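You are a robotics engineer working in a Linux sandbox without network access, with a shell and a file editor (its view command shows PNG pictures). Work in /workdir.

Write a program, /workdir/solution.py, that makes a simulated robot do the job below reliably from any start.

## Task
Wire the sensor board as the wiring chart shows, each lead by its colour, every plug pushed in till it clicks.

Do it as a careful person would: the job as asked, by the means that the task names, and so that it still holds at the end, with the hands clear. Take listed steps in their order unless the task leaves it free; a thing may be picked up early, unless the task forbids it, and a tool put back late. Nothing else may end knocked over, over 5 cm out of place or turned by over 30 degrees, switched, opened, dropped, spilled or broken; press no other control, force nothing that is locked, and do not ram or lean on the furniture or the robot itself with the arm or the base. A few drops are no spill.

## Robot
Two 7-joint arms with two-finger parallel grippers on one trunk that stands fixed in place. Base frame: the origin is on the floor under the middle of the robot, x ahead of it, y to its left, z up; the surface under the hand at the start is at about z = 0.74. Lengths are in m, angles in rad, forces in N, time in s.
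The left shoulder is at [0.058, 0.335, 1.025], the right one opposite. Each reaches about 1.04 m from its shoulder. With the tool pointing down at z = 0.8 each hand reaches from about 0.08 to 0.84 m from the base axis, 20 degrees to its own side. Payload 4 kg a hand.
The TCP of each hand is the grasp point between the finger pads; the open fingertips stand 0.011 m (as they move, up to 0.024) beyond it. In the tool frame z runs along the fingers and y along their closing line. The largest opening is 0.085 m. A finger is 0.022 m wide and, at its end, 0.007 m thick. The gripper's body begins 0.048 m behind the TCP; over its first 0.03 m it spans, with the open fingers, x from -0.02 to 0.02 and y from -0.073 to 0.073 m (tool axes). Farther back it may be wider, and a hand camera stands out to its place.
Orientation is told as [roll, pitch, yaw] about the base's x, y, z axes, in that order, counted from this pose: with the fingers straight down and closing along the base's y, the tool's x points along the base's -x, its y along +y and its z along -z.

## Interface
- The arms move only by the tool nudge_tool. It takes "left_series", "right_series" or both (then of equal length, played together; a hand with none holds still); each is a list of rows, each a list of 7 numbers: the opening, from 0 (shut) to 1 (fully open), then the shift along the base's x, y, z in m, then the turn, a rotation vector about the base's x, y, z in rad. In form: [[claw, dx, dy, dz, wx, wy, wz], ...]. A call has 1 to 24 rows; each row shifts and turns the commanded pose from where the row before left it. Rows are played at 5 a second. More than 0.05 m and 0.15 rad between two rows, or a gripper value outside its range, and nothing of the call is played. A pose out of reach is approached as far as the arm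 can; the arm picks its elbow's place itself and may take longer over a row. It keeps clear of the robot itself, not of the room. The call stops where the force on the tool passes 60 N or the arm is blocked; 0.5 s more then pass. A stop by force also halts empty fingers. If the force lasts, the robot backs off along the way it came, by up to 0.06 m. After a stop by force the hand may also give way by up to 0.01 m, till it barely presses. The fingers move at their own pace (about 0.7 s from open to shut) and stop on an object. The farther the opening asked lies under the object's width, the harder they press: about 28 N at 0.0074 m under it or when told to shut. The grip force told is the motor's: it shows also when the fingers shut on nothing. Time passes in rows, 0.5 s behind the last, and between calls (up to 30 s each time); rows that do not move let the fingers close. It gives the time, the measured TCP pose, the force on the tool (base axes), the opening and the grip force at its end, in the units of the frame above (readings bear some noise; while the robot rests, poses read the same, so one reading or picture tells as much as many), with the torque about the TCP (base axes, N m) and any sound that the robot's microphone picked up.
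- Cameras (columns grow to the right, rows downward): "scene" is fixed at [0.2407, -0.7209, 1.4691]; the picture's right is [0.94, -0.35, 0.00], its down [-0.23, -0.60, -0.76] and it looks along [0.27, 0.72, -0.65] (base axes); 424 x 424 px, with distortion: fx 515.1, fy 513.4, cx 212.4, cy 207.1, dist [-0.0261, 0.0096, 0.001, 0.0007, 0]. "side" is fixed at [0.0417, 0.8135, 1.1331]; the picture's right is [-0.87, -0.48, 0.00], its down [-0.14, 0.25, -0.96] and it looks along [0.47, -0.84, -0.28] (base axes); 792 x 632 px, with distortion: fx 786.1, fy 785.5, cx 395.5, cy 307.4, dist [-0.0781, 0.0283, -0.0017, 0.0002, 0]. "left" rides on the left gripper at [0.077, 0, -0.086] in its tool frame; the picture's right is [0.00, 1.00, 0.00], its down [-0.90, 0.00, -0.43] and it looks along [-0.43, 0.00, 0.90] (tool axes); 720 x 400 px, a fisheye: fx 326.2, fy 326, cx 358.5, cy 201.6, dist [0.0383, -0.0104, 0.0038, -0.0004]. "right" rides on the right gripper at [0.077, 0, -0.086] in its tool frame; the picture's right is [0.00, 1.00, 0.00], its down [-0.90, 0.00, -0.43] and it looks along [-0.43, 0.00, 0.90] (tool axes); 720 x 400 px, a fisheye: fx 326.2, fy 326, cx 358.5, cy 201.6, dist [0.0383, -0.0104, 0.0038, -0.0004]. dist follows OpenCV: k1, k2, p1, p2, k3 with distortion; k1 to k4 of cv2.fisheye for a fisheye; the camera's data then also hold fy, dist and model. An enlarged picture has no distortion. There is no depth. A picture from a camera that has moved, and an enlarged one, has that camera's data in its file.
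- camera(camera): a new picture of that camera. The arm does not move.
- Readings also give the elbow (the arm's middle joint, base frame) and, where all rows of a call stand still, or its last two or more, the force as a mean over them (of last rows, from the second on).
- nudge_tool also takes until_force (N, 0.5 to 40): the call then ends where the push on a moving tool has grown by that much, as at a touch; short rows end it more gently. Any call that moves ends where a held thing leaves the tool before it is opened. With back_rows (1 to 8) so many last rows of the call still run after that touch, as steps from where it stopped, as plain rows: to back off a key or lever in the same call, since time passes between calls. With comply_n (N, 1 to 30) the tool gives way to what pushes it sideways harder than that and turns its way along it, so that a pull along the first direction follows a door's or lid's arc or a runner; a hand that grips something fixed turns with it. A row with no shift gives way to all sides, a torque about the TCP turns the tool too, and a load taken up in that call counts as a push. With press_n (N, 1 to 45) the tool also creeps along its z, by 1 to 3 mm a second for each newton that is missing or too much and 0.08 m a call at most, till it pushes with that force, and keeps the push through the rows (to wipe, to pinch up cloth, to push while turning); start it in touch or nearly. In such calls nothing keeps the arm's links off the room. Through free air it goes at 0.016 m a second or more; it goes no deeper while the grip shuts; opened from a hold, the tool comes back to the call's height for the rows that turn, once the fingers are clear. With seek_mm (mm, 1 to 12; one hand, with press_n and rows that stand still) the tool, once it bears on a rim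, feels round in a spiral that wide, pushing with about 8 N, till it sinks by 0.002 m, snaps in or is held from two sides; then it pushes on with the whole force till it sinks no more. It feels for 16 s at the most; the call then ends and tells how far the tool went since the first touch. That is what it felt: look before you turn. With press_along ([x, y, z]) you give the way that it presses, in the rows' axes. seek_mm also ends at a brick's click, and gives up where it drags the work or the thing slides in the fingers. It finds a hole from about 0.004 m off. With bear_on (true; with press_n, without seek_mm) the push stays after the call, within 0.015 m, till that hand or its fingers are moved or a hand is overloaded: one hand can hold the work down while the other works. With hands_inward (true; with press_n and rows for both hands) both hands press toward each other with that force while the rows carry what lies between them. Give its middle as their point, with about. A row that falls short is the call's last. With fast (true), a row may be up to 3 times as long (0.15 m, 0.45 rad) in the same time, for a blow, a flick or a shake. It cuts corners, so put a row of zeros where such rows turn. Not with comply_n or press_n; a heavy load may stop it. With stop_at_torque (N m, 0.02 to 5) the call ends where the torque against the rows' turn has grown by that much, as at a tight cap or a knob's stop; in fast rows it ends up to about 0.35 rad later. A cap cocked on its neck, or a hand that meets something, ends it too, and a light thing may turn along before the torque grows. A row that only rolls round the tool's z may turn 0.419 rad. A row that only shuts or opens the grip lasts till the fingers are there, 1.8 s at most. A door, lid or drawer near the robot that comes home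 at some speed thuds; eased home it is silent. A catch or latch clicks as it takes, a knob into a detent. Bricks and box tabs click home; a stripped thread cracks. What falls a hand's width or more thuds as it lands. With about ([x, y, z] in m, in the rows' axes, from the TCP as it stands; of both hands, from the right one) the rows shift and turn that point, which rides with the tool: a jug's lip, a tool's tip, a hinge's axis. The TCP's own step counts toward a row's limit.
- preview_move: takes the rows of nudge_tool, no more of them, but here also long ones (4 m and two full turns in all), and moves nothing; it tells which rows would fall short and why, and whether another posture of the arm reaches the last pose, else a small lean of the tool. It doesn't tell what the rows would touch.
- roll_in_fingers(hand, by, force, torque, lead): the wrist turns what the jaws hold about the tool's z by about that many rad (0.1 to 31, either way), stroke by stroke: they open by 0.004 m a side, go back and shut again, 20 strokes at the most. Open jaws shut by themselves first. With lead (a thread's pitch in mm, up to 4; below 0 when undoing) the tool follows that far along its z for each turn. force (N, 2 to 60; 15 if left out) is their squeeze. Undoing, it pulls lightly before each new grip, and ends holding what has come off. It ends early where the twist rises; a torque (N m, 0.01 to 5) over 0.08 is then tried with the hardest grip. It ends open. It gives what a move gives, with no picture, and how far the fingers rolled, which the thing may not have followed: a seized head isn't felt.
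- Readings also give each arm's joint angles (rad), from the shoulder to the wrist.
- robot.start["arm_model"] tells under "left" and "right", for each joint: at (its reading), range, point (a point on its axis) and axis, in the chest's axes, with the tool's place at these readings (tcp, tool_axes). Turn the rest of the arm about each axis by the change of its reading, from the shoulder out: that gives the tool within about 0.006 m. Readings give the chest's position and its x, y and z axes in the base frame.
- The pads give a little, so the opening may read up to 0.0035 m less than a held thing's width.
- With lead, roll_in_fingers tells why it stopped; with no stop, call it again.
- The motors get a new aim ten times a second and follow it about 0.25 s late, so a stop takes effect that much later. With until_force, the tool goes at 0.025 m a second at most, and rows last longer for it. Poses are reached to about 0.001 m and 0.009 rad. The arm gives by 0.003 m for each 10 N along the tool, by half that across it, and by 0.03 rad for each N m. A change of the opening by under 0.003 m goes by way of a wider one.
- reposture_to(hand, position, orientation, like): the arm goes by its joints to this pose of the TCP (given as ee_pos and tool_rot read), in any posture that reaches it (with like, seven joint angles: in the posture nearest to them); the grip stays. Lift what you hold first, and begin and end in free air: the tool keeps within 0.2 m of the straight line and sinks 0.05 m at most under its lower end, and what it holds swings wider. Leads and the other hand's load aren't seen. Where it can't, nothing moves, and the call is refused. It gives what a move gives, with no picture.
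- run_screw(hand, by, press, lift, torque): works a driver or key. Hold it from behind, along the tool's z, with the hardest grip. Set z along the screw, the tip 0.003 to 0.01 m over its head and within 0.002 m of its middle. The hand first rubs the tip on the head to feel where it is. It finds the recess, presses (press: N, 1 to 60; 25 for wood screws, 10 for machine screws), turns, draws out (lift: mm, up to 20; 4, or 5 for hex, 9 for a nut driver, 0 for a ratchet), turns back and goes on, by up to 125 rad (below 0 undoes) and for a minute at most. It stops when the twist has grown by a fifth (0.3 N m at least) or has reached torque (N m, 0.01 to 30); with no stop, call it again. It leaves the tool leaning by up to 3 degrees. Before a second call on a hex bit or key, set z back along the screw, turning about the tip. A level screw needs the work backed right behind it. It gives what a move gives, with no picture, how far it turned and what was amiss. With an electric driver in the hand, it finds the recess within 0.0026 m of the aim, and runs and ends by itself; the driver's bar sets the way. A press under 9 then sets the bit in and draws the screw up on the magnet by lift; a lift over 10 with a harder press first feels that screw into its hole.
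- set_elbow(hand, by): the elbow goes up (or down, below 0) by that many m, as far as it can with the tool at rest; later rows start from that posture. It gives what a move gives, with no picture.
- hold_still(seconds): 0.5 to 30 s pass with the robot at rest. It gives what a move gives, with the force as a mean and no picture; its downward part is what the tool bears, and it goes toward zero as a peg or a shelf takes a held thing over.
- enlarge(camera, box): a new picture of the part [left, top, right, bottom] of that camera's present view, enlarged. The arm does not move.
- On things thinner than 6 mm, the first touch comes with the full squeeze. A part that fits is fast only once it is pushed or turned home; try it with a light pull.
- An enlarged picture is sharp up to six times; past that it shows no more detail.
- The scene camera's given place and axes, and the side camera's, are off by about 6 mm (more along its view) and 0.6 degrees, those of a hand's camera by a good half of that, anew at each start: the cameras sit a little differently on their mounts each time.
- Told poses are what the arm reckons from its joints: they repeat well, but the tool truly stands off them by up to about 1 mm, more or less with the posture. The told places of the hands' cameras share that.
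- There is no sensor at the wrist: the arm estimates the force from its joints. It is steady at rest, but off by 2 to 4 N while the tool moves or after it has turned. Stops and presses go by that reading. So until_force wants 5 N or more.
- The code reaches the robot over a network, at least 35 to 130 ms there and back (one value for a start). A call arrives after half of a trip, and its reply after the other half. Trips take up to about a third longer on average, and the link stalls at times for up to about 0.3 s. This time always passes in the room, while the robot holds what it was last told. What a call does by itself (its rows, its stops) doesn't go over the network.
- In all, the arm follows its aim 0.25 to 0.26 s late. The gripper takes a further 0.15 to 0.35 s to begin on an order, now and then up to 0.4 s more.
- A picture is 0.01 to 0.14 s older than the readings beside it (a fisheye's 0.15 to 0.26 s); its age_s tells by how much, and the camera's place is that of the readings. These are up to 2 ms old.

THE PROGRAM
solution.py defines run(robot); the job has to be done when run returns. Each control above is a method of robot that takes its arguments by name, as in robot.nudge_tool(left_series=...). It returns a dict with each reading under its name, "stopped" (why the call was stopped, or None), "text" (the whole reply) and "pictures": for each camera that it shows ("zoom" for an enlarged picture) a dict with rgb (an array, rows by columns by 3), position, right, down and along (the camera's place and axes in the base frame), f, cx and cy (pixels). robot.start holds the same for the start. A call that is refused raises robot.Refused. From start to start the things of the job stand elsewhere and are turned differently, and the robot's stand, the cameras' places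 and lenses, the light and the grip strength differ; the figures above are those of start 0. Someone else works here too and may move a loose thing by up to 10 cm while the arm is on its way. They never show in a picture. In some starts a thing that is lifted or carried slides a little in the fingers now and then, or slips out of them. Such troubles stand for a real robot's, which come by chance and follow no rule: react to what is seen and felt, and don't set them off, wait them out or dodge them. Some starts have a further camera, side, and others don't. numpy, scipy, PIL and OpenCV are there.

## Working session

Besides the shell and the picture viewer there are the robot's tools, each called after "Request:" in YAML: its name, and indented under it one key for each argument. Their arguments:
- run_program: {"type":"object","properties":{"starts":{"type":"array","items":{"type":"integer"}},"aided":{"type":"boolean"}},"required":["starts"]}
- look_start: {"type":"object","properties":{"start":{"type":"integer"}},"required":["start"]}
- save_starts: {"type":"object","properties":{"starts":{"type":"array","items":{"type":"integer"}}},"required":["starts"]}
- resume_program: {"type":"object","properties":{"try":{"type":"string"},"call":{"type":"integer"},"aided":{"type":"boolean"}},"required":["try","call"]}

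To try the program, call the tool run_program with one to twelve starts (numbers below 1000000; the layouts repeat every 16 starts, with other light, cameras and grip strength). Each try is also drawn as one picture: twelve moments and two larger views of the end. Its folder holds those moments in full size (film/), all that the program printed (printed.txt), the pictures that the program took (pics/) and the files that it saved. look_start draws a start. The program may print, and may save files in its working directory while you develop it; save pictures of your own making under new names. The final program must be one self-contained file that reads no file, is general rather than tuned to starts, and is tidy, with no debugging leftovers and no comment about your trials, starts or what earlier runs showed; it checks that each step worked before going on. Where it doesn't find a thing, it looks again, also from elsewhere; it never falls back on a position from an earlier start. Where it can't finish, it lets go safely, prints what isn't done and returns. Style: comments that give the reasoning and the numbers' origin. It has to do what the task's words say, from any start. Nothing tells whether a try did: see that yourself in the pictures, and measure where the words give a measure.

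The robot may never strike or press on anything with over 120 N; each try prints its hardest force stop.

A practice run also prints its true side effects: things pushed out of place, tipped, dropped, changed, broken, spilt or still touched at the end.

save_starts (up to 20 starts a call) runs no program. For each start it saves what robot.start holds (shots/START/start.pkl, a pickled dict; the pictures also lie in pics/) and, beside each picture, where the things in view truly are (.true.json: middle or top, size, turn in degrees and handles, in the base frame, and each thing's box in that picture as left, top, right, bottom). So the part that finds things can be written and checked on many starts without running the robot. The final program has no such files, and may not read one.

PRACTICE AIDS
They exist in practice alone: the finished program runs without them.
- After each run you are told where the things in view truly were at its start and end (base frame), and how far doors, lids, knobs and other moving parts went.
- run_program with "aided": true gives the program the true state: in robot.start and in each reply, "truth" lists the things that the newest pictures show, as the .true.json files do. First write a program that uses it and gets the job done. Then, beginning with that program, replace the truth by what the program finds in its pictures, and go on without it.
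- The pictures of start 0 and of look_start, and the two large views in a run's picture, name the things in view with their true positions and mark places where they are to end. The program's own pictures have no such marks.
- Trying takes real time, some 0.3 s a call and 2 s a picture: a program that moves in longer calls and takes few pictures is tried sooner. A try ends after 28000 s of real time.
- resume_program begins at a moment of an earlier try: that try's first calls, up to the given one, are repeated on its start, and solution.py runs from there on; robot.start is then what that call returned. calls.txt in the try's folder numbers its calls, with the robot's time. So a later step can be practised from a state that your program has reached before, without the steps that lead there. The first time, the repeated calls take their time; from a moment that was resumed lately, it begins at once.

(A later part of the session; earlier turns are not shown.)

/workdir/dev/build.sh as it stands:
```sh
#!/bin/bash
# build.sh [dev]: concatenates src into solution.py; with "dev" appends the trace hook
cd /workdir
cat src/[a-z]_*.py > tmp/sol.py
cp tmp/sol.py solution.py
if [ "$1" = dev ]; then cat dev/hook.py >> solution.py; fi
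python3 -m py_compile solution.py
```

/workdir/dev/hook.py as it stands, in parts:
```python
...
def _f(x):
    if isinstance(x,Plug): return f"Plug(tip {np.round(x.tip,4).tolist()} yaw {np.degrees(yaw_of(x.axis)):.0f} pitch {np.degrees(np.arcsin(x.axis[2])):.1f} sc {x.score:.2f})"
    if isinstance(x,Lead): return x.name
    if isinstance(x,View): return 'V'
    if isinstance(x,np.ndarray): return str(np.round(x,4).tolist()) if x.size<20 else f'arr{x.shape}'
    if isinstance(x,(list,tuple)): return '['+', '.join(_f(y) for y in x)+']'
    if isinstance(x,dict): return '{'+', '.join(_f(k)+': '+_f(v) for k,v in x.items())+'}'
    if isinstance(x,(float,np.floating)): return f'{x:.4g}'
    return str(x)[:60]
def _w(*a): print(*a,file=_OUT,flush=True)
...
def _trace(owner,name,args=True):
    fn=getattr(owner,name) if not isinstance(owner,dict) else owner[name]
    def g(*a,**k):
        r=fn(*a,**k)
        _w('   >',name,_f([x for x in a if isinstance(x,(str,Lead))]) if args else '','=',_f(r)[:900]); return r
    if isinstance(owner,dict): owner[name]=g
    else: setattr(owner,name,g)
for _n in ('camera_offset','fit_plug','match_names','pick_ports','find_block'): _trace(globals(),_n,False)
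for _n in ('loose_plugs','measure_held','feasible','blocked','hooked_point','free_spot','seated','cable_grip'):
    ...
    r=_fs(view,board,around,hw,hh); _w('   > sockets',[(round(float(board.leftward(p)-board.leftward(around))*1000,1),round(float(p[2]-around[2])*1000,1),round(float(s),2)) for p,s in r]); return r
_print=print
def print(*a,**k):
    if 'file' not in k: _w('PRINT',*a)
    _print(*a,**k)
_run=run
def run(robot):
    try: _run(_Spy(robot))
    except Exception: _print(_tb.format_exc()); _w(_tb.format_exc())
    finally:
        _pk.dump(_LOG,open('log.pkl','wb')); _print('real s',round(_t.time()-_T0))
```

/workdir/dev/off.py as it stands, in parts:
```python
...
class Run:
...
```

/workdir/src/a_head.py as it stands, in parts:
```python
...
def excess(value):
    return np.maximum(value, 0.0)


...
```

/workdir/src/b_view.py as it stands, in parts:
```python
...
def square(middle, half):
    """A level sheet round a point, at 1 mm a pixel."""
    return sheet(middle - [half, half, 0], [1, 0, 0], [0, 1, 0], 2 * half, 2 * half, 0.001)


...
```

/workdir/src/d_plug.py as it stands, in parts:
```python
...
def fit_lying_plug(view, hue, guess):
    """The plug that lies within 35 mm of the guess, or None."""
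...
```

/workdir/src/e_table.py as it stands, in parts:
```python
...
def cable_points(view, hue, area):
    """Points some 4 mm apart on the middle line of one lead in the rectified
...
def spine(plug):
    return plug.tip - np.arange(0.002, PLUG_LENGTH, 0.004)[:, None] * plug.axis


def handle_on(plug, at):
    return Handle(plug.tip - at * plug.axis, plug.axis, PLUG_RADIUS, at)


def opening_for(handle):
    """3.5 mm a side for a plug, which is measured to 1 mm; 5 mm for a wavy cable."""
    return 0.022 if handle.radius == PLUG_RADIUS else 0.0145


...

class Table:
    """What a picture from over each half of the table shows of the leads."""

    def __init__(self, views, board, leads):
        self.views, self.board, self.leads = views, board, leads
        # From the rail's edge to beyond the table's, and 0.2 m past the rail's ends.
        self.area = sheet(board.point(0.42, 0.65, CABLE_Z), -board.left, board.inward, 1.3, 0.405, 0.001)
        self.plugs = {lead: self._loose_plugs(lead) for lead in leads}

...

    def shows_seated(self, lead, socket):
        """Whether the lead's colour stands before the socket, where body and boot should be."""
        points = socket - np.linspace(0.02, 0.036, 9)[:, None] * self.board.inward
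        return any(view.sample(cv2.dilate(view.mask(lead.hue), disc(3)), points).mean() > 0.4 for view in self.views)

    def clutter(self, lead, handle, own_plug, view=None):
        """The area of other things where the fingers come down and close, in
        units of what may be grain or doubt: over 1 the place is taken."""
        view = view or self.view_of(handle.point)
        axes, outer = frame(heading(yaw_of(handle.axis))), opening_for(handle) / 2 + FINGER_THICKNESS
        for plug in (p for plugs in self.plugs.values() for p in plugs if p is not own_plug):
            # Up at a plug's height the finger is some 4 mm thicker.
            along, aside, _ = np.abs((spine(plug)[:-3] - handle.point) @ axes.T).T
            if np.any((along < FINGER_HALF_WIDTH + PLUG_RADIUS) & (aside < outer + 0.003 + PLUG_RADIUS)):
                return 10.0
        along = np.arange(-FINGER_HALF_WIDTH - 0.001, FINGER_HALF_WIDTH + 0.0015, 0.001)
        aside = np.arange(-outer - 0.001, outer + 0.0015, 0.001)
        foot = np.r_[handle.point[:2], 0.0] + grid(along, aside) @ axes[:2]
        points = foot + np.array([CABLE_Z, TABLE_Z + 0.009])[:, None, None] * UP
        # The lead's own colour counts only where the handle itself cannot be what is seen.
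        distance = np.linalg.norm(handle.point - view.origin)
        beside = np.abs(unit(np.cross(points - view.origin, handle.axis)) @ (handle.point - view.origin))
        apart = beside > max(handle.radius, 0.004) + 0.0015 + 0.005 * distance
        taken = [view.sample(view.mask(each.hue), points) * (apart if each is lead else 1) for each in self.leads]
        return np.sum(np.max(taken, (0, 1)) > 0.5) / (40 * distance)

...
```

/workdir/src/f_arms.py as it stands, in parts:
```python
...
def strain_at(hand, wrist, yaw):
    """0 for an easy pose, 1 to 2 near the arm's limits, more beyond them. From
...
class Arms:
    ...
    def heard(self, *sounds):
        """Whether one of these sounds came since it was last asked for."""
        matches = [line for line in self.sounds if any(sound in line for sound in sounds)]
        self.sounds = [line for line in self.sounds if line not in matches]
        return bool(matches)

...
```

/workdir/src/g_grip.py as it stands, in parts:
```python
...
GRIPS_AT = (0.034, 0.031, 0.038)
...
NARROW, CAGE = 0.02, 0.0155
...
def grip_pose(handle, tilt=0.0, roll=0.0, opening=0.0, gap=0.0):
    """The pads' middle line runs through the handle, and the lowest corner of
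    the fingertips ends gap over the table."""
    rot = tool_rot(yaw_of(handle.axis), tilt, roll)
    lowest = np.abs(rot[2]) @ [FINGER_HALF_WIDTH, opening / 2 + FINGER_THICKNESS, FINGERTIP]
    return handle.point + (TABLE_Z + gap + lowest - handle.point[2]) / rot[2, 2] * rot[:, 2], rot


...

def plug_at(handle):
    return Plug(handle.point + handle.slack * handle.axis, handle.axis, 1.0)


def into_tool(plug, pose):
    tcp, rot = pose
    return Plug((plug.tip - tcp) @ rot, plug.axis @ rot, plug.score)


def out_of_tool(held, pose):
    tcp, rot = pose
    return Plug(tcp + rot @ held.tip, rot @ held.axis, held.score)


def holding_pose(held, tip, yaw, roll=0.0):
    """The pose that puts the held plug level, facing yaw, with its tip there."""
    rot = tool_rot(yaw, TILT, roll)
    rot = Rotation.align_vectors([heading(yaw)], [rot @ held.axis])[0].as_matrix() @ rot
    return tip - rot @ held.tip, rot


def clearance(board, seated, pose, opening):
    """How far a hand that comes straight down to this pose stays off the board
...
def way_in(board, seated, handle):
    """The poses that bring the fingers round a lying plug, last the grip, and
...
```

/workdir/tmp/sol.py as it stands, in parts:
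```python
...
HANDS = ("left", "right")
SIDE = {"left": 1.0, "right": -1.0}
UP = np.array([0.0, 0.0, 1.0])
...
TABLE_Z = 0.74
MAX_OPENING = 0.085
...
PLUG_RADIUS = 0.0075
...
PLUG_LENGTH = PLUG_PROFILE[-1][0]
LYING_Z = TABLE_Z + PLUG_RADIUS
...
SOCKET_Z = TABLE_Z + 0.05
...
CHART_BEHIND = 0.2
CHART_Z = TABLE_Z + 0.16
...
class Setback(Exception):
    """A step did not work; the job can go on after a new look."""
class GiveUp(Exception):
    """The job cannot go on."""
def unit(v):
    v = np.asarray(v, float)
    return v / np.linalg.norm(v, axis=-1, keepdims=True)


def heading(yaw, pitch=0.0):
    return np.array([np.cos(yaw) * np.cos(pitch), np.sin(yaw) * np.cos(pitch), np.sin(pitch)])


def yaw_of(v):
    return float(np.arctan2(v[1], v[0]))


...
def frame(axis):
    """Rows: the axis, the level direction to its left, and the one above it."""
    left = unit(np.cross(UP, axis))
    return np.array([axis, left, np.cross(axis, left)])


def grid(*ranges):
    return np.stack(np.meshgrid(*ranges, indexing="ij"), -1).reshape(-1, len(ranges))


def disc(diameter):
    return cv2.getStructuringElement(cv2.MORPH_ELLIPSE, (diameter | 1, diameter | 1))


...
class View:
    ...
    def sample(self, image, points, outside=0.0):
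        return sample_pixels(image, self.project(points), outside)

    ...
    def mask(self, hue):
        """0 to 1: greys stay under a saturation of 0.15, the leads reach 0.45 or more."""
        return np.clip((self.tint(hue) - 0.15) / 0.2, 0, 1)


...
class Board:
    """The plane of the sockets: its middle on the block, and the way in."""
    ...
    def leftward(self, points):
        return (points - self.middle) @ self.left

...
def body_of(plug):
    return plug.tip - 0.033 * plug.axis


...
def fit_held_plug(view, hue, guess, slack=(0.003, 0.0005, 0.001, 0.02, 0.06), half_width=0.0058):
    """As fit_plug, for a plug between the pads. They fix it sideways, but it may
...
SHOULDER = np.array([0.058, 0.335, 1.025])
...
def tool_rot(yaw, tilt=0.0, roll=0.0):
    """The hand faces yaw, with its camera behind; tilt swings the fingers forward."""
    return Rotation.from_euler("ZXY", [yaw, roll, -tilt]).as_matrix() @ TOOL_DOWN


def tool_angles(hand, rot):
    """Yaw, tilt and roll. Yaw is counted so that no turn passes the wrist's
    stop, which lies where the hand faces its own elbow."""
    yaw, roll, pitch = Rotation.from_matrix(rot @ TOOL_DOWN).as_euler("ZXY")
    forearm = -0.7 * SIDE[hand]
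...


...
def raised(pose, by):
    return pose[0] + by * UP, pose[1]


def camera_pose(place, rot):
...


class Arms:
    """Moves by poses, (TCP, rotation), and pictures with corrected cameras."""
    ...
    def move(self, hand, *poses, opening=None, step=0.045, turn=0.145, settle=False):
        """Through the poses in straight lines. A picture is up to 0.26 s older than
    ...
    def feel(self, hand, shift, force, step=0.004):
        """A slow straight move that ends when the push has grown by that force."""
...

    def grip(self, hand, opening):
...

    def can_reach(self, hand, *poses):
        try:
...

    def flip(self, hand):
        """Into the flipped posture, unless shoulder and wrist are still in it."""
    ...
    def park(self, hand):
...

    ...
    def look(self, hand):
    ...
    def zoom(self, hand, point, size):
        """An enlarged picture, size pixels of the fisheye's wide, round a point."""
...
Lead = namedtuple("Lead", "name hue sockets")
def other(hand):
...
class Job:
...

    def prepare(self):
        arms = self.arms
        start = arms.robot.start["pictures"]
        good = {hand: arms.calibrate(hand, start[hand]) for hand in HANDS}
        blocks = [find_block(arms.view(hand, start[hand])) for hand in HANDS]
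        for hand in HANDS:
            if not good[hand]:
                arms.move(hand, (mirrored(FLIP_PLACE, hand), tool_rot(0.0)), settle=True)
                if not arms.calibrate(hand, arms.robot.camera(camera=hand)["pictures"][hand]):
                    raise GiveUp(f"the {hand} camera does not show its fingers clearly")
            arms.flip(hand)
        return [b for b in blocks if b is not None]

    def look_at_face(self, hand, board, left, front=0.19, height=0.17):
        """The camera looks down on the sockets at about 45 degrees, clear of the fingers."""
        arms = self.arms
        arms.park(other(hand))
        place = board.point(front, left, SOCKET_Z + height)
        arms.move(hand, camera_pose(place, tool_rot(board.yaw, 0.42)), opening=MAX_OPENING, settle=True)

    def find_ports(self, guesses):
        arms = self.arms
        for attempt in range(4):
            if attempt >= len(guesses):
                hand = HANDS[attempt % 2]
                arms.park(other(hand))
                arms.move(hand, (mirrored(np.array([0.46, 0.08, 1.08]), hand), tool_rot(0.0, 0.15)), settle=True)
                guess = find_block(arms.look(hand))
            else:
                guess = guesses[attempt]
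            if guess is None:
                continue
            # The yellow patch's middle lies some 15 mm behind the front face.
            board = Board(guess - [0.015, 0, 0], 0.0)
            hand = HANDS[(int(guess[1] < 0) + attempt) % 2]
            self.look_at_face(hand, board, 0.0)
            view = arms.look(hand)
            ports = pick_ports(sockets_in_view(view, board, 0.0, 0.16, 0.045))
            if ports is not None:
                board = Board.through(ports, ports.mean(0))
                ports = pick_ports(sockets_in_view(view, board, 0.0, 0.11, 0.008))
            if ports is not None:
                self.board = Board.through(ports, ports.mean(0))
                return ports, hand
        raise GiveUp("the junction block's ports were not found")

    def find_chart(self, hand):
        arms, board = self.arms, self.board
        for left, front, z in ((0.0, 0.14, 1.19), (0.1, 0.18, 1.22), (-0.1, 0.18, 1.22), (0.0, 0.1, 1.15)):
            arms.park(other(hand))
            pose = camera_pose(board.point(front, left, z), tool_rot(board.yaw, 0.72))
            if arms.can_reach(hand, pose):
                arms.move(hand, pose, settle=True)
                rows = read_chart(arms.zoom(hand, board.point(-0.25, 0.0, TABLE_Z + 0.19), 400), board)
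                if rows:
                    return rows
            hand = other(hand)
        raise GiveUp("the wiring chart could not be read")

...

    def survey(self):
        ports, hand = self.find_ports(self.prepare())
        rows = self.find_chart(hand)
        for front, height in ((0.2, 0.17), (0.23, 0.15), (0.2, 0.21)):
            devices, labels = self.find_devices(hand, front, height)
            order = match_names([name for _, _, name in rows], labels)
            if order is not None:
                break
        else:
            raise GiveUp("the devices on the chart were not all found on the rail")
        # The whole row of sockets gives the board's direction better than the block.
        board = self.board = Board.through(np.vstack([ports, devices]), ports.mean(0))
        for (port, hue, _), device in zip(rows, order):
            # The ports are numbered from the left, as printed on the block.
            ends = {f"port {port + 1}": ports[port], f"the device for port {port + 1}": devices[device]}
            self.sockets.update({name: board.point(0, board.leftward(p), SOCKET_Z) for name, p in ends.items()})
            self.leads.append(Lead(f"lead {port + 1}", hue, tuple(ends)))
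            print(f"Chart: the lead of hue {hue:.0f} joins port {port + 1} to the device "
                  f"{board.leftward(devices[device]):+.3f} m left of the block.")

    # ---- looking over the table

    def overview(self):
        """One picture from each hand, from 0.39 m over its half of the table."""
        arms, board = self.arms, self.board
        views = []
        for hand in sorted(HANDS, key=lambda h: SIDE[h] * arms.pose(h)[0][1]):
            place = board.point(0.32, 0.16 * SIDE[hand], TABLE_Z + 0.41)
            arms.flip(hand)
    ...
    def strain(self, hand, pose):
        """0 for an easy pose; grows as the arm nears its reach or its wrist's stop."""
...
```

```bash
cd /workdir && python3 - <<'EOF'
s=open('src/e_table.py').read()
a=s.index('    def shows_seated'); b=s.index('    def clutter')
s=s[:a]+s[b:]
s=s.replace('''class Table:''','''def shows_seated(view, board, lead, socket):
    """Whether the lead's colour stands before the socket, where body and boot should be."""
    points = socket - np.linspace(0.02, 0.036, 9)[:, None] * board.inward
    return view.sample(cv2.dilate(view.mask(lead.hue), disc(3)), points).mean() > 0.5


class Table:''')
s=s.replace("def clutter(self, lead, handle, own_plug, view=None):","def clutter(self, lead, handle, view=None):")
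s=s.replace('''        for plug in (p for plugs in self.plugs.values() for p in plugs if p is not own_plug):
''','''        for plug in (p for plugs in self.plugs.values() for p in plugs):
            if handle.radius == PLUG_RADIUS and np.linalg.norm(spine(plug) - handle.point, axis=1).min() < 0.01:
                continue
''').replace("# Up at a plug's height the finger is some 4 mm thicker.","# Up at another plug's height the finger is some 3 mm thicker.")
open('src/e_table.py','w').write(s)

old=open('old/src_v1/f_job.py').read()
a=old.index('    def prepare(self):'); b=old.index('    # ---- looking over the table')
sv=old[a:b]
sv=sv.replace('''    def find_chart(self, hand):
        arms, board = self.arms, self.board
        for left, front, z in ((0.0, 0.14, 1.19), (0.1, 0.18, 1.22), (-0.1, 0.18, 1.22), (0.0, 0.1, 1.15)):
''','''    def find_chart(self, hand, first):
        arms, board = self.arms, self.board
        places = [(0.0, 0.16, 1.2), (-0.12, 0.18, 1.22), (0.12, 0.18, 1.22), (0.0, 0.22, 1.22), (0.0, 0.1, 1.15)]
        for left, front, z in places[first:] + places[:first]:
''').replace("board.point(-0.25, 0.0, TABLE_Z + 0.19), 400)","board.point(-CHART_BEHIND, left, CHART_Z), 400)")
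sv=sv.replace('''        rows = self.find_chart(hand)
        for front, height in ((0.2, 0.17), (0.23, 0.15), (0.2, 0.21)):
''','''        for attempt, (front, height) in enumerate(((0.2, 0.17), (0.2, 0.21), (0.17, 0.18))):
            rows = self.find_chart(hand, attempt)
''')
head='''

# ---------------------------------------------------------------- the survey

class Survey:
    """Finds the board and its sockets, and reads from the chart what joins what."""

    def __init__(self, arms):
        self.arms = arms
        self.board = None
        self.leads = []
        self.sockets = {}

'''
sv=sv.replace("def survey(self):","def make(self):").rstrip()+"\n"
a=sv.index('    def look_at_face'); b=sv.index('    def find_ports')
sv=sv[:a]+sv[b:]
sv=sv.replace("self.look_at_face(","look_at_face(arms, ")
head=head.replace('class Survey:','''def look_at_face(arms, hand, board, left, front=0.19, height=0.17):
    """The camera looks down on the sockets at about 45 degrees, clear of the fingers."""
    arms.park(other(hand))
    place = board.point(front, left, SOCKET_Z + height)
    arms.move(hand, camera_pose(place, tool_rot(board.yaw, 0.42)), opening=MAX_OPENING, settle=True)


class Survey:''')
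open('src/h_survey.py','w').write(head+sv)
EOF
cat > src/i_job.py <<'EOF'


# ---------------------------------------------------------------- the job

# Ten plugs need ten steps; the rest is for clearing the way and for setbacks.
MOST_STEPS = 60
# A plugged cable lies in a loop that reaches this far from the board.
LOOP_DEPTH = 0.27


class Job:
    """Looks over the table, does the most fitting step, and looks again. A step
    either plugs one plug in or shifts one to where it can be gripped."""

    def __init__(self, arms, survey):
        self.arms, self.board, self.leads, self.sockets = arms, survey.board, survey.leads, survey.sockets
        self.table = None
        self.plugged = set()
        self.holding = {}
        # Steps that failed, as (lead, place), and steps since a lead's last plug went in.
        self.balked = []
        self.detours = Counter()

    def free_sockets(self, lead):
        return [name for name in lead.sockets if name not in self.plugged]

    def seated(self):
        return [self.sockets[name] for name in self.plugged]

    def anchor(self, lead):
        """Where the cable leaves the lead's seated plug, if it has one."""
        for name in self.plugged.intersection(lead.sockets):
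            return self.sockets[name] - (PLUG_LENGTH - SEATED_DEPTH) * self.board.inward
        return None

    # ---- looking

    def look_over(self):
        """From 0.41 m over each half of the table a camera sees from its front edge to the rail."""
        arms, board, views = self.arms, self.board, []
        for hand in sorted(HANDS, key=lambda h: SIDE[h] * board.leftward(arms.pose(h)[0])):
            arms.flip(hand)
            place = board.point(0.32, 0.16 * SIDE[hand], TABLE_Z + 0.41)
            arms.move(hand, camera_pose(place, tool_rot(board.yaw)), opening=MAX_OPENING, settle=True)
            views.append(arms.look(hand))
        self.table = Table(views, board, self.leads)

    def check_seated(self):
        """Forget plugs that have come out again. One that the overview does not
        show in its socket may only be hidden, so it gets a closer look."""
        for lead in self.leads:
            for name in self.plugged.intersection(lead.sockets):
                socket = self.sockets[name]
                if not any(shows_seated(view, self.board, lead, socket) for view in self.table.views):
                    left = self.board.leftward(socket)
                    hand = HANDS[int(socket[1] < 0)]
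                    look_at_face(self.arms, hand, self.board, left)
                    if not shows_seated(self.arms.look(hand), self.board, lead, socket):
                        print(f"{lead.name}: has come out of {name}.")
                        self.plugged.remove(name)

    # ---- choosing; a cost of 1 is about the bother of one more step

    def lead_cost(self, lead):
        """A begun lead is finished first. Then comes the lead nearest the board,
        unless its loop would come to lie on other leads' plugs."""
        board, plugs = self.board, self.table.plugs
        if len(self.free_sockets(lead)) == 1:
            return self.detours[lead] - 3
        right, left = sorted(board.leftward(self.sockets[name]) for name in lead.sockets)
        covered = sum(excess(LOOP_DEPTH - board.front(plug.tip)) for each in self.leads if each is not lead
                      for plug in plugs[each] if right - 0.04 < board.leftward(body_of(plug)) < left + 0.04)
        nearest = min((board.front(body_of(plug)) for plug in plugs[lead]), default=0.2)
        return self.detours[lead] + 30 * nearest + 9 * covered

    def twin_cost(self, plug, twin, name=None, lead=None):
        """A pull on one plug of a folded lead swings the other away from it. So
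        the plug nearer the rail, or nearer the table's edge, is taken first."""
        board = self.board
        front, twin_front = board.front(body_of(plug)), board.front(body_of(twin))
        cost = 0.8 * (abs(front - 0.17) < abs(twin_front - 0.17))
        if name is not None:
            # The plug on the lead's left goes to the left socket, or the cable crosses itself.
            on_left = (plug.tip - twin.tip) @ frame(plug.axis)[1] > 0
            cost += 0.5 * (on_left != (name == max(lead.sockets, key=lambda s: board.leftward(self.sockets[s]))))
            # A seated plug would bar the hand's way to a twin that lies under it.
            cost += 0.7 * (twin_front < 0.09 and abs(board.leftward(body_of(twin)) - board.leftward(self.sockets[name])) < 0.05)
        return cost

    def doubt(self, lead, point):
        return sum(each is lead and np.linalg.norm(place - point) < 0.015 for each, place in self.balked)

    def choices(self, lead):
        """(cost, step) for all that may be done for this lead. A step returns
        False if it proves out of reach before it begins."""
        free = self.free_sockets(lead)
        loose = self.table.plugs[lead][:len(free)]
        # Shifting grows dearer each time, so that a doubtful grip gets its close look in the end.
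        shift_cost = 1.8 + 0.4 * self.detours[lead]
        if len(loose) < len(free):
            yield shift_cost + 1, partial(self.shift, lead, None)
        for plug in loose:
            twins = [p for p in loose if p is not plug]
            yield shift_cost + sum(self.twin_cost(plug, twin) for twin in twins), partial(self.shift, lead, plug)
            way = way_in(self.board, self.seated(), handle_on(plug, GRIPS_AT[0]))
            if way is None:
                continue
            poses, handle = way
            held = into_tool(plug_at(handle), poses[-1])
            crowded = min(self.table.clutter(lead, handle_on(plug, at)) for at in GRIPS_AT) > 1
            for name in free:
                cost = 2.5 * crowded + 2 * self.doubt(lead, body_of(plug))
                cost += sum(self.twin_cost(plug, twin, name, lead) for twin in twins)
                for hand in HANDS:
                    roll = self.roll_for(hand, held, self.sockets[name])
                    home = holding_pose(held, self.sockets[name], self.board.yaw, roll)
                    effort = max(strain(hand, poses[0]), strain(hand, poses[-1])) + strain(hand, home) + 2 * abs(roll)
                    if effort < 4:
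                        nearness = 0.1 * abs(self.sockets[name][1] - SIDE[hand] * SHOULDER[1])
                        yield cost + 0.5 * effort + nearness, partial(self.plug_in, hand, lead, plug, name)

    def roll_for(self, hand, held, socket):
        """The plug is round, so the hand may lean about it toward its own
        shoulder; this brings far sockets within comfortable reach."""
        for roll in np.arange(0, 0.41, 0.1) * -SIDE[hand]:
            if strain(hand, holding_pose(held, socket, self.board.yaw, roll)) < 0.5:
                break
        return roll

    # ---- taking hold

    def hover(self, hand, pose, handle):
        """From 55 mm over the grip the camera sees past the fingertips. Things may
        have been moved since the overview, so only this picture is trusted."""
        self.arms.move(hand, raised(pose, 0.14), raised(pose, 0.055), opening=opening_for(handle), settle=True)
        return self.arms.zoom(hand, handle.point, 220)

    def clearest(self, lead, handles, view):
        """The first of the handles that has room for the fingers."""
        for handle in handles:
            if self.table.clutter(lead, handle, view) <= 1:
                return handle
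        raise Setback(f"{lead.name} lies otherwise than it seemed, or has no room for the fingers")

    def descend(self, hand, pose, opening):
        arms = self.arms
        arms.move(hand, raised(pose, 0.022), opening=opening, step=0.015)
        stopped = arms.feel(hand, pose[0] - arms.pose(hand)[0], 12.0, 0.005)
        # Touching the table at the very end does no harm.
        if arms.pose(hand)[0][2] > pose[0][2] + (0.0015 if stopped else 0.0025):
            raise Setback("the fingers met something on their way down")

    def squeeze(self, hand, lead, handle):
        """Pads give up to 3.5 mm: a plug reads 14 to 15 mm, a cable 1 to 5."""
        self.arms.grip(hand, 0.0)
        width = self.arms.width(hand)
        if not -0.0035 < width - 2 * handle.radius < 0.0012:
            raise Setback(f"the fingers shut to {1000 * width:.1f} mm on {lead.name}")
        self.holding[hand] = lead

    def let_go(self, hand):
        """Open by 3 mm a side, which keeps off the next port's plug, and draw back."""
        arms = self.arms
        if arms.opening[hand] < NARROW:
            arms.grip(hand, arms.width(hand) + 0.0065)
        self.holding.pop(hand, None)
        tcp, rot = arms.pose(hand)
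        clear = tcp - 0.05 * rot[:, 2]
        arms.move(hand, (clear, rot), (clear - 0.02 * self.board.inward + 0.08 * UP, rot), step=0.025)

    # ---- plugging in

    def way_to_socket(self, hand, held, grip, socket):
        """From the grip to 60 mm before the socket and 15 mm over it, where the
        camera sees the socket beyond the plug's nose."""
        board, roll = self.board, self.roll_for(hand, held, socket)
        over = holding_pose(held, socket - 0.075 * board.inward + 0.045 * UP, board.yaw, roll)
        before = holding_pose(held, socket - 0.06 * board.inward + 0.015 * UP, board.yaw, roll)
        way = [raised(grip, 0.08)]
        # Turning swings the stiff cable out behind, so near the table's edge the turn waits.
        start, end = board.front(grip[0]), board.front(over[0])
        if start > 0.21:
            way.append((way[0][0] + (over[0] - way[0][0]) * (start - 0.19) / (start - end), grip[1]))
        return way + [over, before]

    def plug_in(self, hand, lead, plug, name):
        arms, board, socket = self.arms, self.board, self.sockets[name]
        first = handle_on(plug, GRIPS_AT[0])
        poses, handle = way_in(board, self.seated(), first)
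        held = into_tool(plug_at(handle), poses[-1])
        pushed = holding_pose(held, socket + 0.025 * board.inward, board.yaw, self.roll_for(hand, held, socket))
        arms.park(other(hand))
        if not arms.can_reach(hand, raised(poses[0], 0.14), *poses, *self.way_to_socket(hand, held, poses[-1], socket), pushed):
            return False
        self.balked.append((lead, body_of(plug)))
        view = self.hover(hand, poses[0], first)
        plug = fit_lying_plug(view, lead.hue, plug)
        way = way_in(board, self.seated(), self.clearest(lead, [handle_on(plug, at) for at in GRIPS_AT if plug], view))
        if way is None:
            raise Setback(f"a plug of {lead.name} lies too near the board")
        poses, handle = way
        self.descend(hand, poses[0], opening_for(handle) if len(poses) == 1 else NARROW)
        if len(poses) > 1:
            arms.grip(hand, CAGE)
            arms.move(hand, *poses[1:], step=0.008, turn=0.08)
        self.squeeze(hand, lead, handle)
        self.insert(hand, lead, name, into_tool(plug_at(handle), arms.pose(hand)))
        self.plugged.add(name)
        self.balked = [entry for entry in self.balked if entry[0] is not lead]
        self.detours[lead] = -1
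        print(f"{lead.name}: clicked into {name}.")
        self.let_go(hand)
        return True

    def insert(self, hand, lead, name, held):
        arms, board, socket = self.arms, self.board, self.sockets[name]
        arms.move(hand, *self.way_to_socket(hand, held, arms.pose(hand), socket), step=0.028, turn=0.12, settle=True)
        aim = socket
        # A socket forgives about 1.7 mm. The nose's height is what one camera tells
        # least well, so after two misses the aim goes higher, then lower.
        for higher in (0.0, 0.0, 0.0014, -0.0014):
            pose = arms.pose(hand)
            guess = out_of_tool(held, pose)
            view = arms.zoom(hand, guess.tip - 0.012 * board.inward, 150)
            # The plug may have slid or tipped in the fingers, or be gone.
            plug = fit_held_plug(view, lead.hue, guess)
            if arms.width(hand) < 0.011 or plug.score < 0.5:
                raise Setback(f"the plug of {lead.name} is not squarely in the fingers")
            held = into_tool(plug, pose)
            # Seen in the same picture as the plug, the socket shares the camera's error.
            aim = next((point for point, _ in find_sockets(view, board, socket, 0.005, 0.005)), aim)
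            roll = self.roll_for(hand, held, socket)

            def at(front, up=0.0):
                return holding_pose(held, aim - front * board.inward + (higher + up) * UP, board.yaw, roll)

            if clearance(board, [], at(-SEATED_DEPTH), CAGE) < 0.001:
                raise Setback(f"the plug of {lead.name} is held so that the hand would meet the board")
            arms.move(hand, at(0.02, 0.012), at(0.005), step=0.012)
            arms.heard("snap", "click")
            # The latch takes at about 13 N.
            arms.feel(hand, at(-2 * SEATED_DEPTH)[0] - arms.pose(hand)[0], 22.0)
            if arms.heard("snap", "click"):
                return
            arms.move(hand, at(0.02), at(0.06, 0.015), step=0.012, settle=True)
        raise Setback(f"the plug of {lead.name} did not click into {name}")

    # ---- shifting a plug that is covered, crowded, out of reach or over the edge

    def shift(self, lead, plug):
        arms, board, table = self.arms, self.board, self.table
        handles, end = table.handles(lead, plug, self.anchor(lead))
        options = [(8 * handle.slack + self.doubt(lead, handle.point) * (plug is None or self.detours[lead] > 1)
                    + 0.3 * (facing < 0) + strain(hand, pinch(handle, facing)), handle, facing, hand)
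                   for handle in handles for facing in (1, -1) for hand in HANDS]
        for _, handle, facing, hand in sorted(options, key=lambda option: option[0]):
            pose = pinch(handle, facing)
            if (strain(hand, pose) < 2 and table.clutter(lead, handle) <= 1
                    and clearance(board, self.seated(), pose, opening_for(handle)) > 0.006):
                arms.park(other(hand))
                if arms.can_reach(hand, raised(pose, 0.14), pose):
                    break
        else:
            return False
        self.balked.append((lead, handle.point))
        view = self.hover(hand, pose, handle)
        if handle.radius == PLUG_RADIUS:
            plug = fit_lying_plug(view, lead.hue, plug)
            near = [handle_on(plug, handle.slack)] if plug else []
        else:
            near = [handle._replace(point=point, axis=axis * np.sign(axis @ handle.axis))
                    for point, axis in zip(*cable_points(view, lead.hue, square(handle.point, 0.03)))
                    if abs(axis @ handle.axis) > 0.85 and np.linalg.norm(point - handle.point) < 0.015]
            near.sort(key=lambda each: np.linalg.norm(each.point - handle.point))
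        handle = self.clearest(lead, [h for h in near if clearance(board, self.seated(), pinch(h, facing), opening_for(h)) > 0.002], view)
        self.descend(hand, pinch(handle, facing), opening_for(handle))
        self.squeeze(hand, lead, handle)
        self.lay_down(hand, lead, handle, end, partial(pinch, facing=facing))
        print(f"{lead.name}: shifted by a hold {1000 * handle.slack:.0f} mm from its tip.")
        return True

    def resting_spots(self, lead, handle, end, lift):
        """Where to lay the handle so that its plug comes to lie in the open, best first."""
        board, steps = self.board, np.arange(-0.26, 0.27, 0.02)
        trailing = handle.slack > STIFF_LENGTH
        moves = grid(steps, steps, [0.0] if trailing else np.arange(-1.5, 1.6, 0.3))
        shifts, yaws = moves * [1, 1, 0], yaw_of(handle.axis) + moves[:, 2]
        spots, facing = handle.point + shifts, np.c_[np.cos(yaws), np.sin(yaws), 0 * yaws]
        cost = 4 * np.linalg.norm(shifts, axis=1) + 0.5 * np.abs(moves[:, 2])
        if trailing:
            # On a long tail the plug only follows once the cable is taut, straight toward the hand.
            tails = (end - spots) * [1, 1, 0] + 1e-6
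            axes = unit(tails)
            cost += 40 * excess(handle.slack + 0.05 - np.linalg.norm(tails, axis=1))
        else:
            # A cable that is pushed back springs forward again.
            axes = facing
            cost += 3 * excess(-shifts @ handle.axis)
        along = np.array([0.005, BODY_AT, PLUG_LENGTH])[:, None, None]
        plug = spots + (handle.slack - along) * axes
        room = self.table.room(np.vstack([plug, [spots]]))
        # The fingers want 30 mm round the plug, the hand 100 mm to the board.
        cost += 40 * excess(0.03 - room).sum(0) + 15 * (excess(0.1 - board.front(plug)) + excess(board.front(plug) - 0.26)).sum(0)
        able = [hand for hand in HANDS for name in self.free_sockets(lead)
                if strain_at(hand, self.sockets[name] + 0.32 * UP - 0.09 * board.inward, board.yaw) < 1] or HANDS
        wrists = plug[1] + 0.32 * UP - 0.06 * axes
        cost += np.min([strain_at(hand, wrists, np.arctan2(axes[:, 1], axes[:, 0])) for hand in able], 0)
        allowed = (board.front(spots) > 0.07) & (board.front(spots) < 0.29) & (np.abs(board.leftward(spots)) < 0.45)
        anchor = self.anchor(lead)
        if anchor is not None:
            # A seated plug pops out at 12 N, so its cable keeps 50 mm of slack.
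            reach = max(CABLE_LENGTH + PLUG_LENGTH - handle.slack - 0.05, np.linalg.norm(handle.point - anchor))
            allowed &= np.linalg.norm(spots + lift * UP - anchor, axis=1) < reach
        return [handle._replace(point=spots[i], axis=facing[i]) for i in np.argsort(cost) if allowed[i]]

    def lay_down(self, hand, lead, handle, end, pose_for):
        """Carry the handle to a good spot, high enough that its plug clears other leads."""
        arms = self.arms
        lift = min(0.045 + 0.5 * excess(handle.slack - PLUG_LENGTH), 0.16)
        up = raised(pose_for(handle), lift)
        way = [up, raised(pose_for(handle), 0.02)]
        for spot in self.resting_spots(lead, handle, end, lift)[:200]:
            pose = pose_for(spot)
            # The last part of a long tail is laid down on the move, so that it stays straight.
            over = up[0] + (raised(pose, lift)[0] - up[0]) * (0.6 if handle.slack > STIFF_LENGTH else 1.0), pose[1]
            if (strain(hand, pose) < 1.5 and clearance(self.board, self.seated(), pose, NARROW) > 0.01
                    and abs(tool_angles(hand, pose[1])[0] - tool_angles(hand, up[1])[0]) < 2
                    and arms.can_reach(hand, up, over, pose)):
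                way = [up, over, raised(pose, 0.02)]
                break
        arms.move(hand, *way, step=0.018, turn=0.1)
        arms.feel(hand, -0.018 * UP, 10.0)
        self.let_go(hand)

    def recover(self):
        """After a setback: lay down what is still held, and lift the hands clear."""
        arms, board = self.arms, self.board
        for hand in HANDS:
            tcp, rot = arms.pose(hand)
            lead = self.holding.pop(hand, None)
            if lead is not None and arms.width(hand) > 0.001 and tcp[2] > TABLE_Z + 0.04:
                tcp = tcp - excess(0.12 - board.front(tcp)) * board.inward
                arms.move(hand, (tcp, rot), step=0.015)
                handle = Handle(np.r_[tcp[:2], LYING_Z], heading(tool_angles(hand, rot)[0]), PLUG_RADIUS, GRIPS_AT[0])
                self.lay_down(hand, lead, handle, None, plug_grip)
            elif tcp[2] < TABLE_Z + 0.2:
                self.let_go(hand)

    # ---- the whole

    def step(self):
        """One look and one step; False once every plug is seen in its socket."""
        self.look_over()
        surplus = any(len(self.table.plugs[lead]) > len(self.free_sockets(lead)) for lead in self.leads)
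        if self.arms.heard("pop") or surplus or len(self.plugged) == len(self.sockets):
            self.check_seated()
        todo = [lead for lead in self.leads if self.free_sockets(lead)]
        choices = [(self.lead_cost(lead) + cost, lead, step) for lead in todo for cost, step in self.choices(lead)]
        for _, lead, step in sorted(choices, key=lambda choice: choice[0]):
            try:
                if not step():
                    continue
            except Setback as setback:
                print(f"Setback: {setback}.")
                self.recover()
            self.detours[lead] += 1
            return True
        if todo:
            raise GiveUp("no loose plug or cable is within reach")
        return False

    def wire(self):
        for _ in range(MOST_STEPS):
            try:
                if not self.step():
                    return
            except Setback as setback:
                print(f"Setback: {setback}.")
                self.recover()


def run(robot):
    arms = Arms(robot)
    survey = Survey(arms)
    try:
        survey.make()
    except (GiveUp, Setback, robot.Refused) as trouble:
        print(f"Nothing is wired: {trouble}.")
        return
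    job = Job(arms, survey)
    try:
        job.wire()
    except (GiveUp, Setback, robot.Refused) as trouble:
        print(f"Stopped: {trouble}.")
    missing = [name for name in job.sockets if name not in job.plugged]
    print("Not plugged: " + ", ".join(missing) if missing else "All leads are plugged in.")
EOF
python3 - <<'EOF'
s=open('/workdir/src/g_grip.py').read()
s=s.replace('''def plug_at(handle):''','''def pinch(handle, facing):
    """The grip for shifting, with the hand facing the plug's tip (1) or away from
    it (-1). For a cable the fingertips go right down to the table."""
    return grip_pose(handle._replace(axis=facing * handle.axis), gap=0.001 * (handle.radius == PLUG_RADIUS))


def plug_at(handle):''')
open('/workdir/src/g_grip.py','w').write(s)
s=open('/workdir/dev/hook.py').read()
a=s.index("for _n in ('camera_offset'"); b=s.index("_print=print")
s=s[:a]+'''def _pre(name):
    fn=getattr(Job,name)
    def g(self,*a,**k):
        _w('##',name,_f([x for x in a if not callable(x)])[:200]); return fn(self,*a,**k)
    setattr(Job,name,g)
for _n in ('plug_in','shift','squeeze','lay_down','recover','check_seated'): _pre(_n)
for _n in ('camera_offset','fit_lying_plug','fit_held_plug','match_names','pick_ports'): _trace(globals(),_n,False)
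_lo=Job.look_over
def _look(self):
    _lo(self); b=self.board
    _w('   > table',' | '.join(l.name[-1]+': '+' '.join(f'{b.front(body_of(p))*1000:.0f}/{b.leftward(body_of(p))*1000:.0f}/{np.degrees(yaw_of(p.axis)):.0f}' for p in ps) for l,ps in self.table.plugs.items() if ps))
    _pk.dump(dict(middle=b.middle,yaw=b.yaw,leads=[tuple(l) for l in self.leads],sockets=self.sockets),open('job.pkl','wb'))
Job.look_over=_look
_cl=Job.clearest
def _clear(self,lead,handles,view):
    _w('   > clutter',[round(float(self.table.clutter(lead,h,view)),2) for h in handles[:6]]); return _cl(self,lead,handles,view)
Job.clearest=_clear
_fs=find_sockets
def find_sockets(view,board,around,hw,hh):
    r=_fs(view,board,around,hw,hh); _w('   > sockets',[(round(float(board.leftward(p)-board.leftward(around))*1000,1),round(float(p[2]-around[2])*1000,1),round(float(s),2)) for p,s in r]); return r
'''+s[b:]
s=s.replace('''    if 'file' not in k: _w('PRINT',*a)
    _print(*a,**k)''','''    if 'file' not in k:
        _w('PRINT',*a); t=str(a[0])
        if t.startswith('Chart'): return
        if 'clicked' in t: _print(t[5]+('p' if 'into port' in t else 'd'),end=' '); return
        if 'shifted' in t: _print(t[5]+'~'+t.split()[6],end=' '); return
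        if t.startswith('Setback'): _print(f'[{_N[0]}'+t[8:].replace('the ','').replace('stopped','')[:58]+']',end=' '); return
    _print(*a,**k)''')
s=s.replace("    if isinstance(x,Lead)","    if isinstance(x,Handle): return f'H({np.round(x.point[:2],3).tolist()} yaw {np.degrees(yaw_of(x.axis)):.0f} s {x.slack:.3f})'\n    if isinstance(x,Lead)")
open('/workdir/dev/hook.py','w').write(s)
EOF
dev/build.sh dev && cat > tmp/t10.py <<'EOF'
import sys,time; sys.path.insert(0,'/workdir/tmp')
from sv import *
from sol import *
def load(name):
    r=Run(name+'/'); j=pickle.load(open(r.f+'/job.pkl','rb'))
    class Sv: board=Board(j['middle'],j['yaw']); leads=[Lead(*l) for l in j['leads']]; sockets=j['sockets']
    return r,Job(None,Sv)
if __name__=='__main__':
  for name in runs:
    if not glob.glob(f'/workdir/runs/{name}/job.pkl'): continue
    r,job=load(name); b=job.board; t=time.time()
    job.table=T=Table([r.view(-2),r.view(-1)],b,job.leads); t1=time.time()
    ch=sorted([(job.lead_cost(l)+c,s) for l in job.leads for c,s in job.choices(l)],key=lambda x:x[0]); t2=time.time()
    out=[]
    for l in job.leads:
        for p in T.plugs[l]:
            h=handle_on(p,.034); w=way_in(b,[],h); hs,_=T.handles(l,p,None)
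            out.append(f"{l.name[-1]}:{b.front(h.point)*1000:.0f}"+('X' if w is None else '' if len(w[0])==1 else 'r%.2f'%abs(tool_angles('left',w[0][0][1])[2]))+(' c%.1f'%c if (c:=min(T.clutter(l,handle_on(p,a)) for a in GRIPS_AT))>0.3 else '')+' L%.0f'%(100*max(x.slack for x in hs)))
    a=ch[0][1].args
    print(name[-7:],'%.1f %.1f'%(t1-t,t2-t1),'|'.join(out),ch[0][1].func.__name__,[x.name if isinstance(x,Lead) else round(b.front(x.tip),2) if isinstance(x,Plug) else x[:9] for x in a])
EOF
python3 tmp/t10.py
```

```text
_start1 2.7 0.1 1:99 L20|1:63r0.10 L11|3:160 L67|3:203 c1.2 L67|4:99 L68|4:60r0.15 L68|5:211 L63|5:250 L63|6:256 L62|6:296 L62 plug_in ['right', 'lead 4', np.float64(0.05), 'the devic']
_start2 2.8 0.1 1:88 L67|1:125 L66|3:213 L66|3:176 L64|4:130 L67|4:89 L68|5:253 L63|5:183 c9.5 L63|6:228 L63|6:266 L63 plug_in ['right', 'lead 4', np.float64(0.08), 'the devic']
_start4 2.1 0.1 1:76 L40|1:47r0.25 c10.0 L40|3:204 L67|3:161 L67|4:92 L67|4:53r0.15 L68|5:264 L63|5:223 L63|6:255 L63|6:296 L63 plug_in ['right', 'lead 4', np.float64(0.05), 'the devic']
_start5 2.1 0.1 1:51r0.25 L68|1:90 L68|3:213 L67|3:174 L66|4:103 L67|4:58r0.15 L67|5:270 L63|5:229 L63|6:251 c0.4 L63|6:291 c11.1 L63 plug_in ['right', 'lead 4', np.float64(0.06), 'the devic']
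_start6 2.4 0.1 1:90 L66|1:53r0.20 L67|3:197 L67|3:157 L68|4:97 L35|4:54r0.20 L14|5:258 L63|5:218 L63|6:275 L49|6:311 L49 plug_in ['right', 'lead 4', np.float64(0.06), 'the devic']
_start8 2.7 0.1 1:41r0.35 L35|1:73 L35|3:192 L67|3:145 L66|4:86 L67|4:47r0.25 L67|5:245 L62|5:283 L62|6:304 L31|6:267 L30 plug_in ['right', 'lead 4', np.float64(0.06), 'the devic']
start12 1.7 0.1 1:154 L36|1:117 L33|3:142 c8.3 L34|3:181 L34|4:78r0.10 L32|4:46r0.30 L11|5:203 L63|5:244 L63|6:249 L63|6:287 L63 plug_in ['right', 'lead 4', np.float64(0.07), 'the devic']
start14 2.4 0.1 1:72r0.10 L67|1:27X L66|3:221 L66|3:178 L67|4:68r0.10 L34|4:26X L4|5:204 L62|5:239 L62|6:291 L60|6:249 c8.2 L63 plug_in ['right', 'lead 4', np.float64(0.07), 'port 4']
start15 2.6 0.1 1:82 L16|1:46r0.30 L11|3:201 L67|3:160 L67|4:77 c0.9 L64|4:42r0.30 c7.3 L69|5:289 L63|5:245 L67|6:275 L63|6:316 L63 plug_in ['right', 'lead 4', np.float64(0.08), 'the devic']
start16 3.0 0.1 1:115 L67|1:148 L67|3:147 c2.1 L67|3:196 c6.5 L66|4:175 L67|4:137 L67|5:290 L66|5:250 L63|6:285 L63|6:244 L63 plug_in ['right', 'lead 4', np.float64(0.15), 'the devic']
start23 2.4 0.1 1:110 L67|1:68r0.10 L67|3:168 L66|3:209 L67|4:88 c3.1 L65|4:113 c0.6 L67|5:206 L67|5:246 L67|6:301 L62|6:264 c7.7 L62 plug_in ['right', 'lead 4', np.float64(0.1), 'port 4']
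start26 2.5 0.1 1:129 L35|1:92 L33|3:180 c0.4 L67|3:216 L67|4:130 c4.2 L69|4:89 L68|5:289 L63|5:253 L63|6:275 L63|6:235 L63 plug_in ['right', 'lead 4', np.float64(0.07), 'the devic']
```

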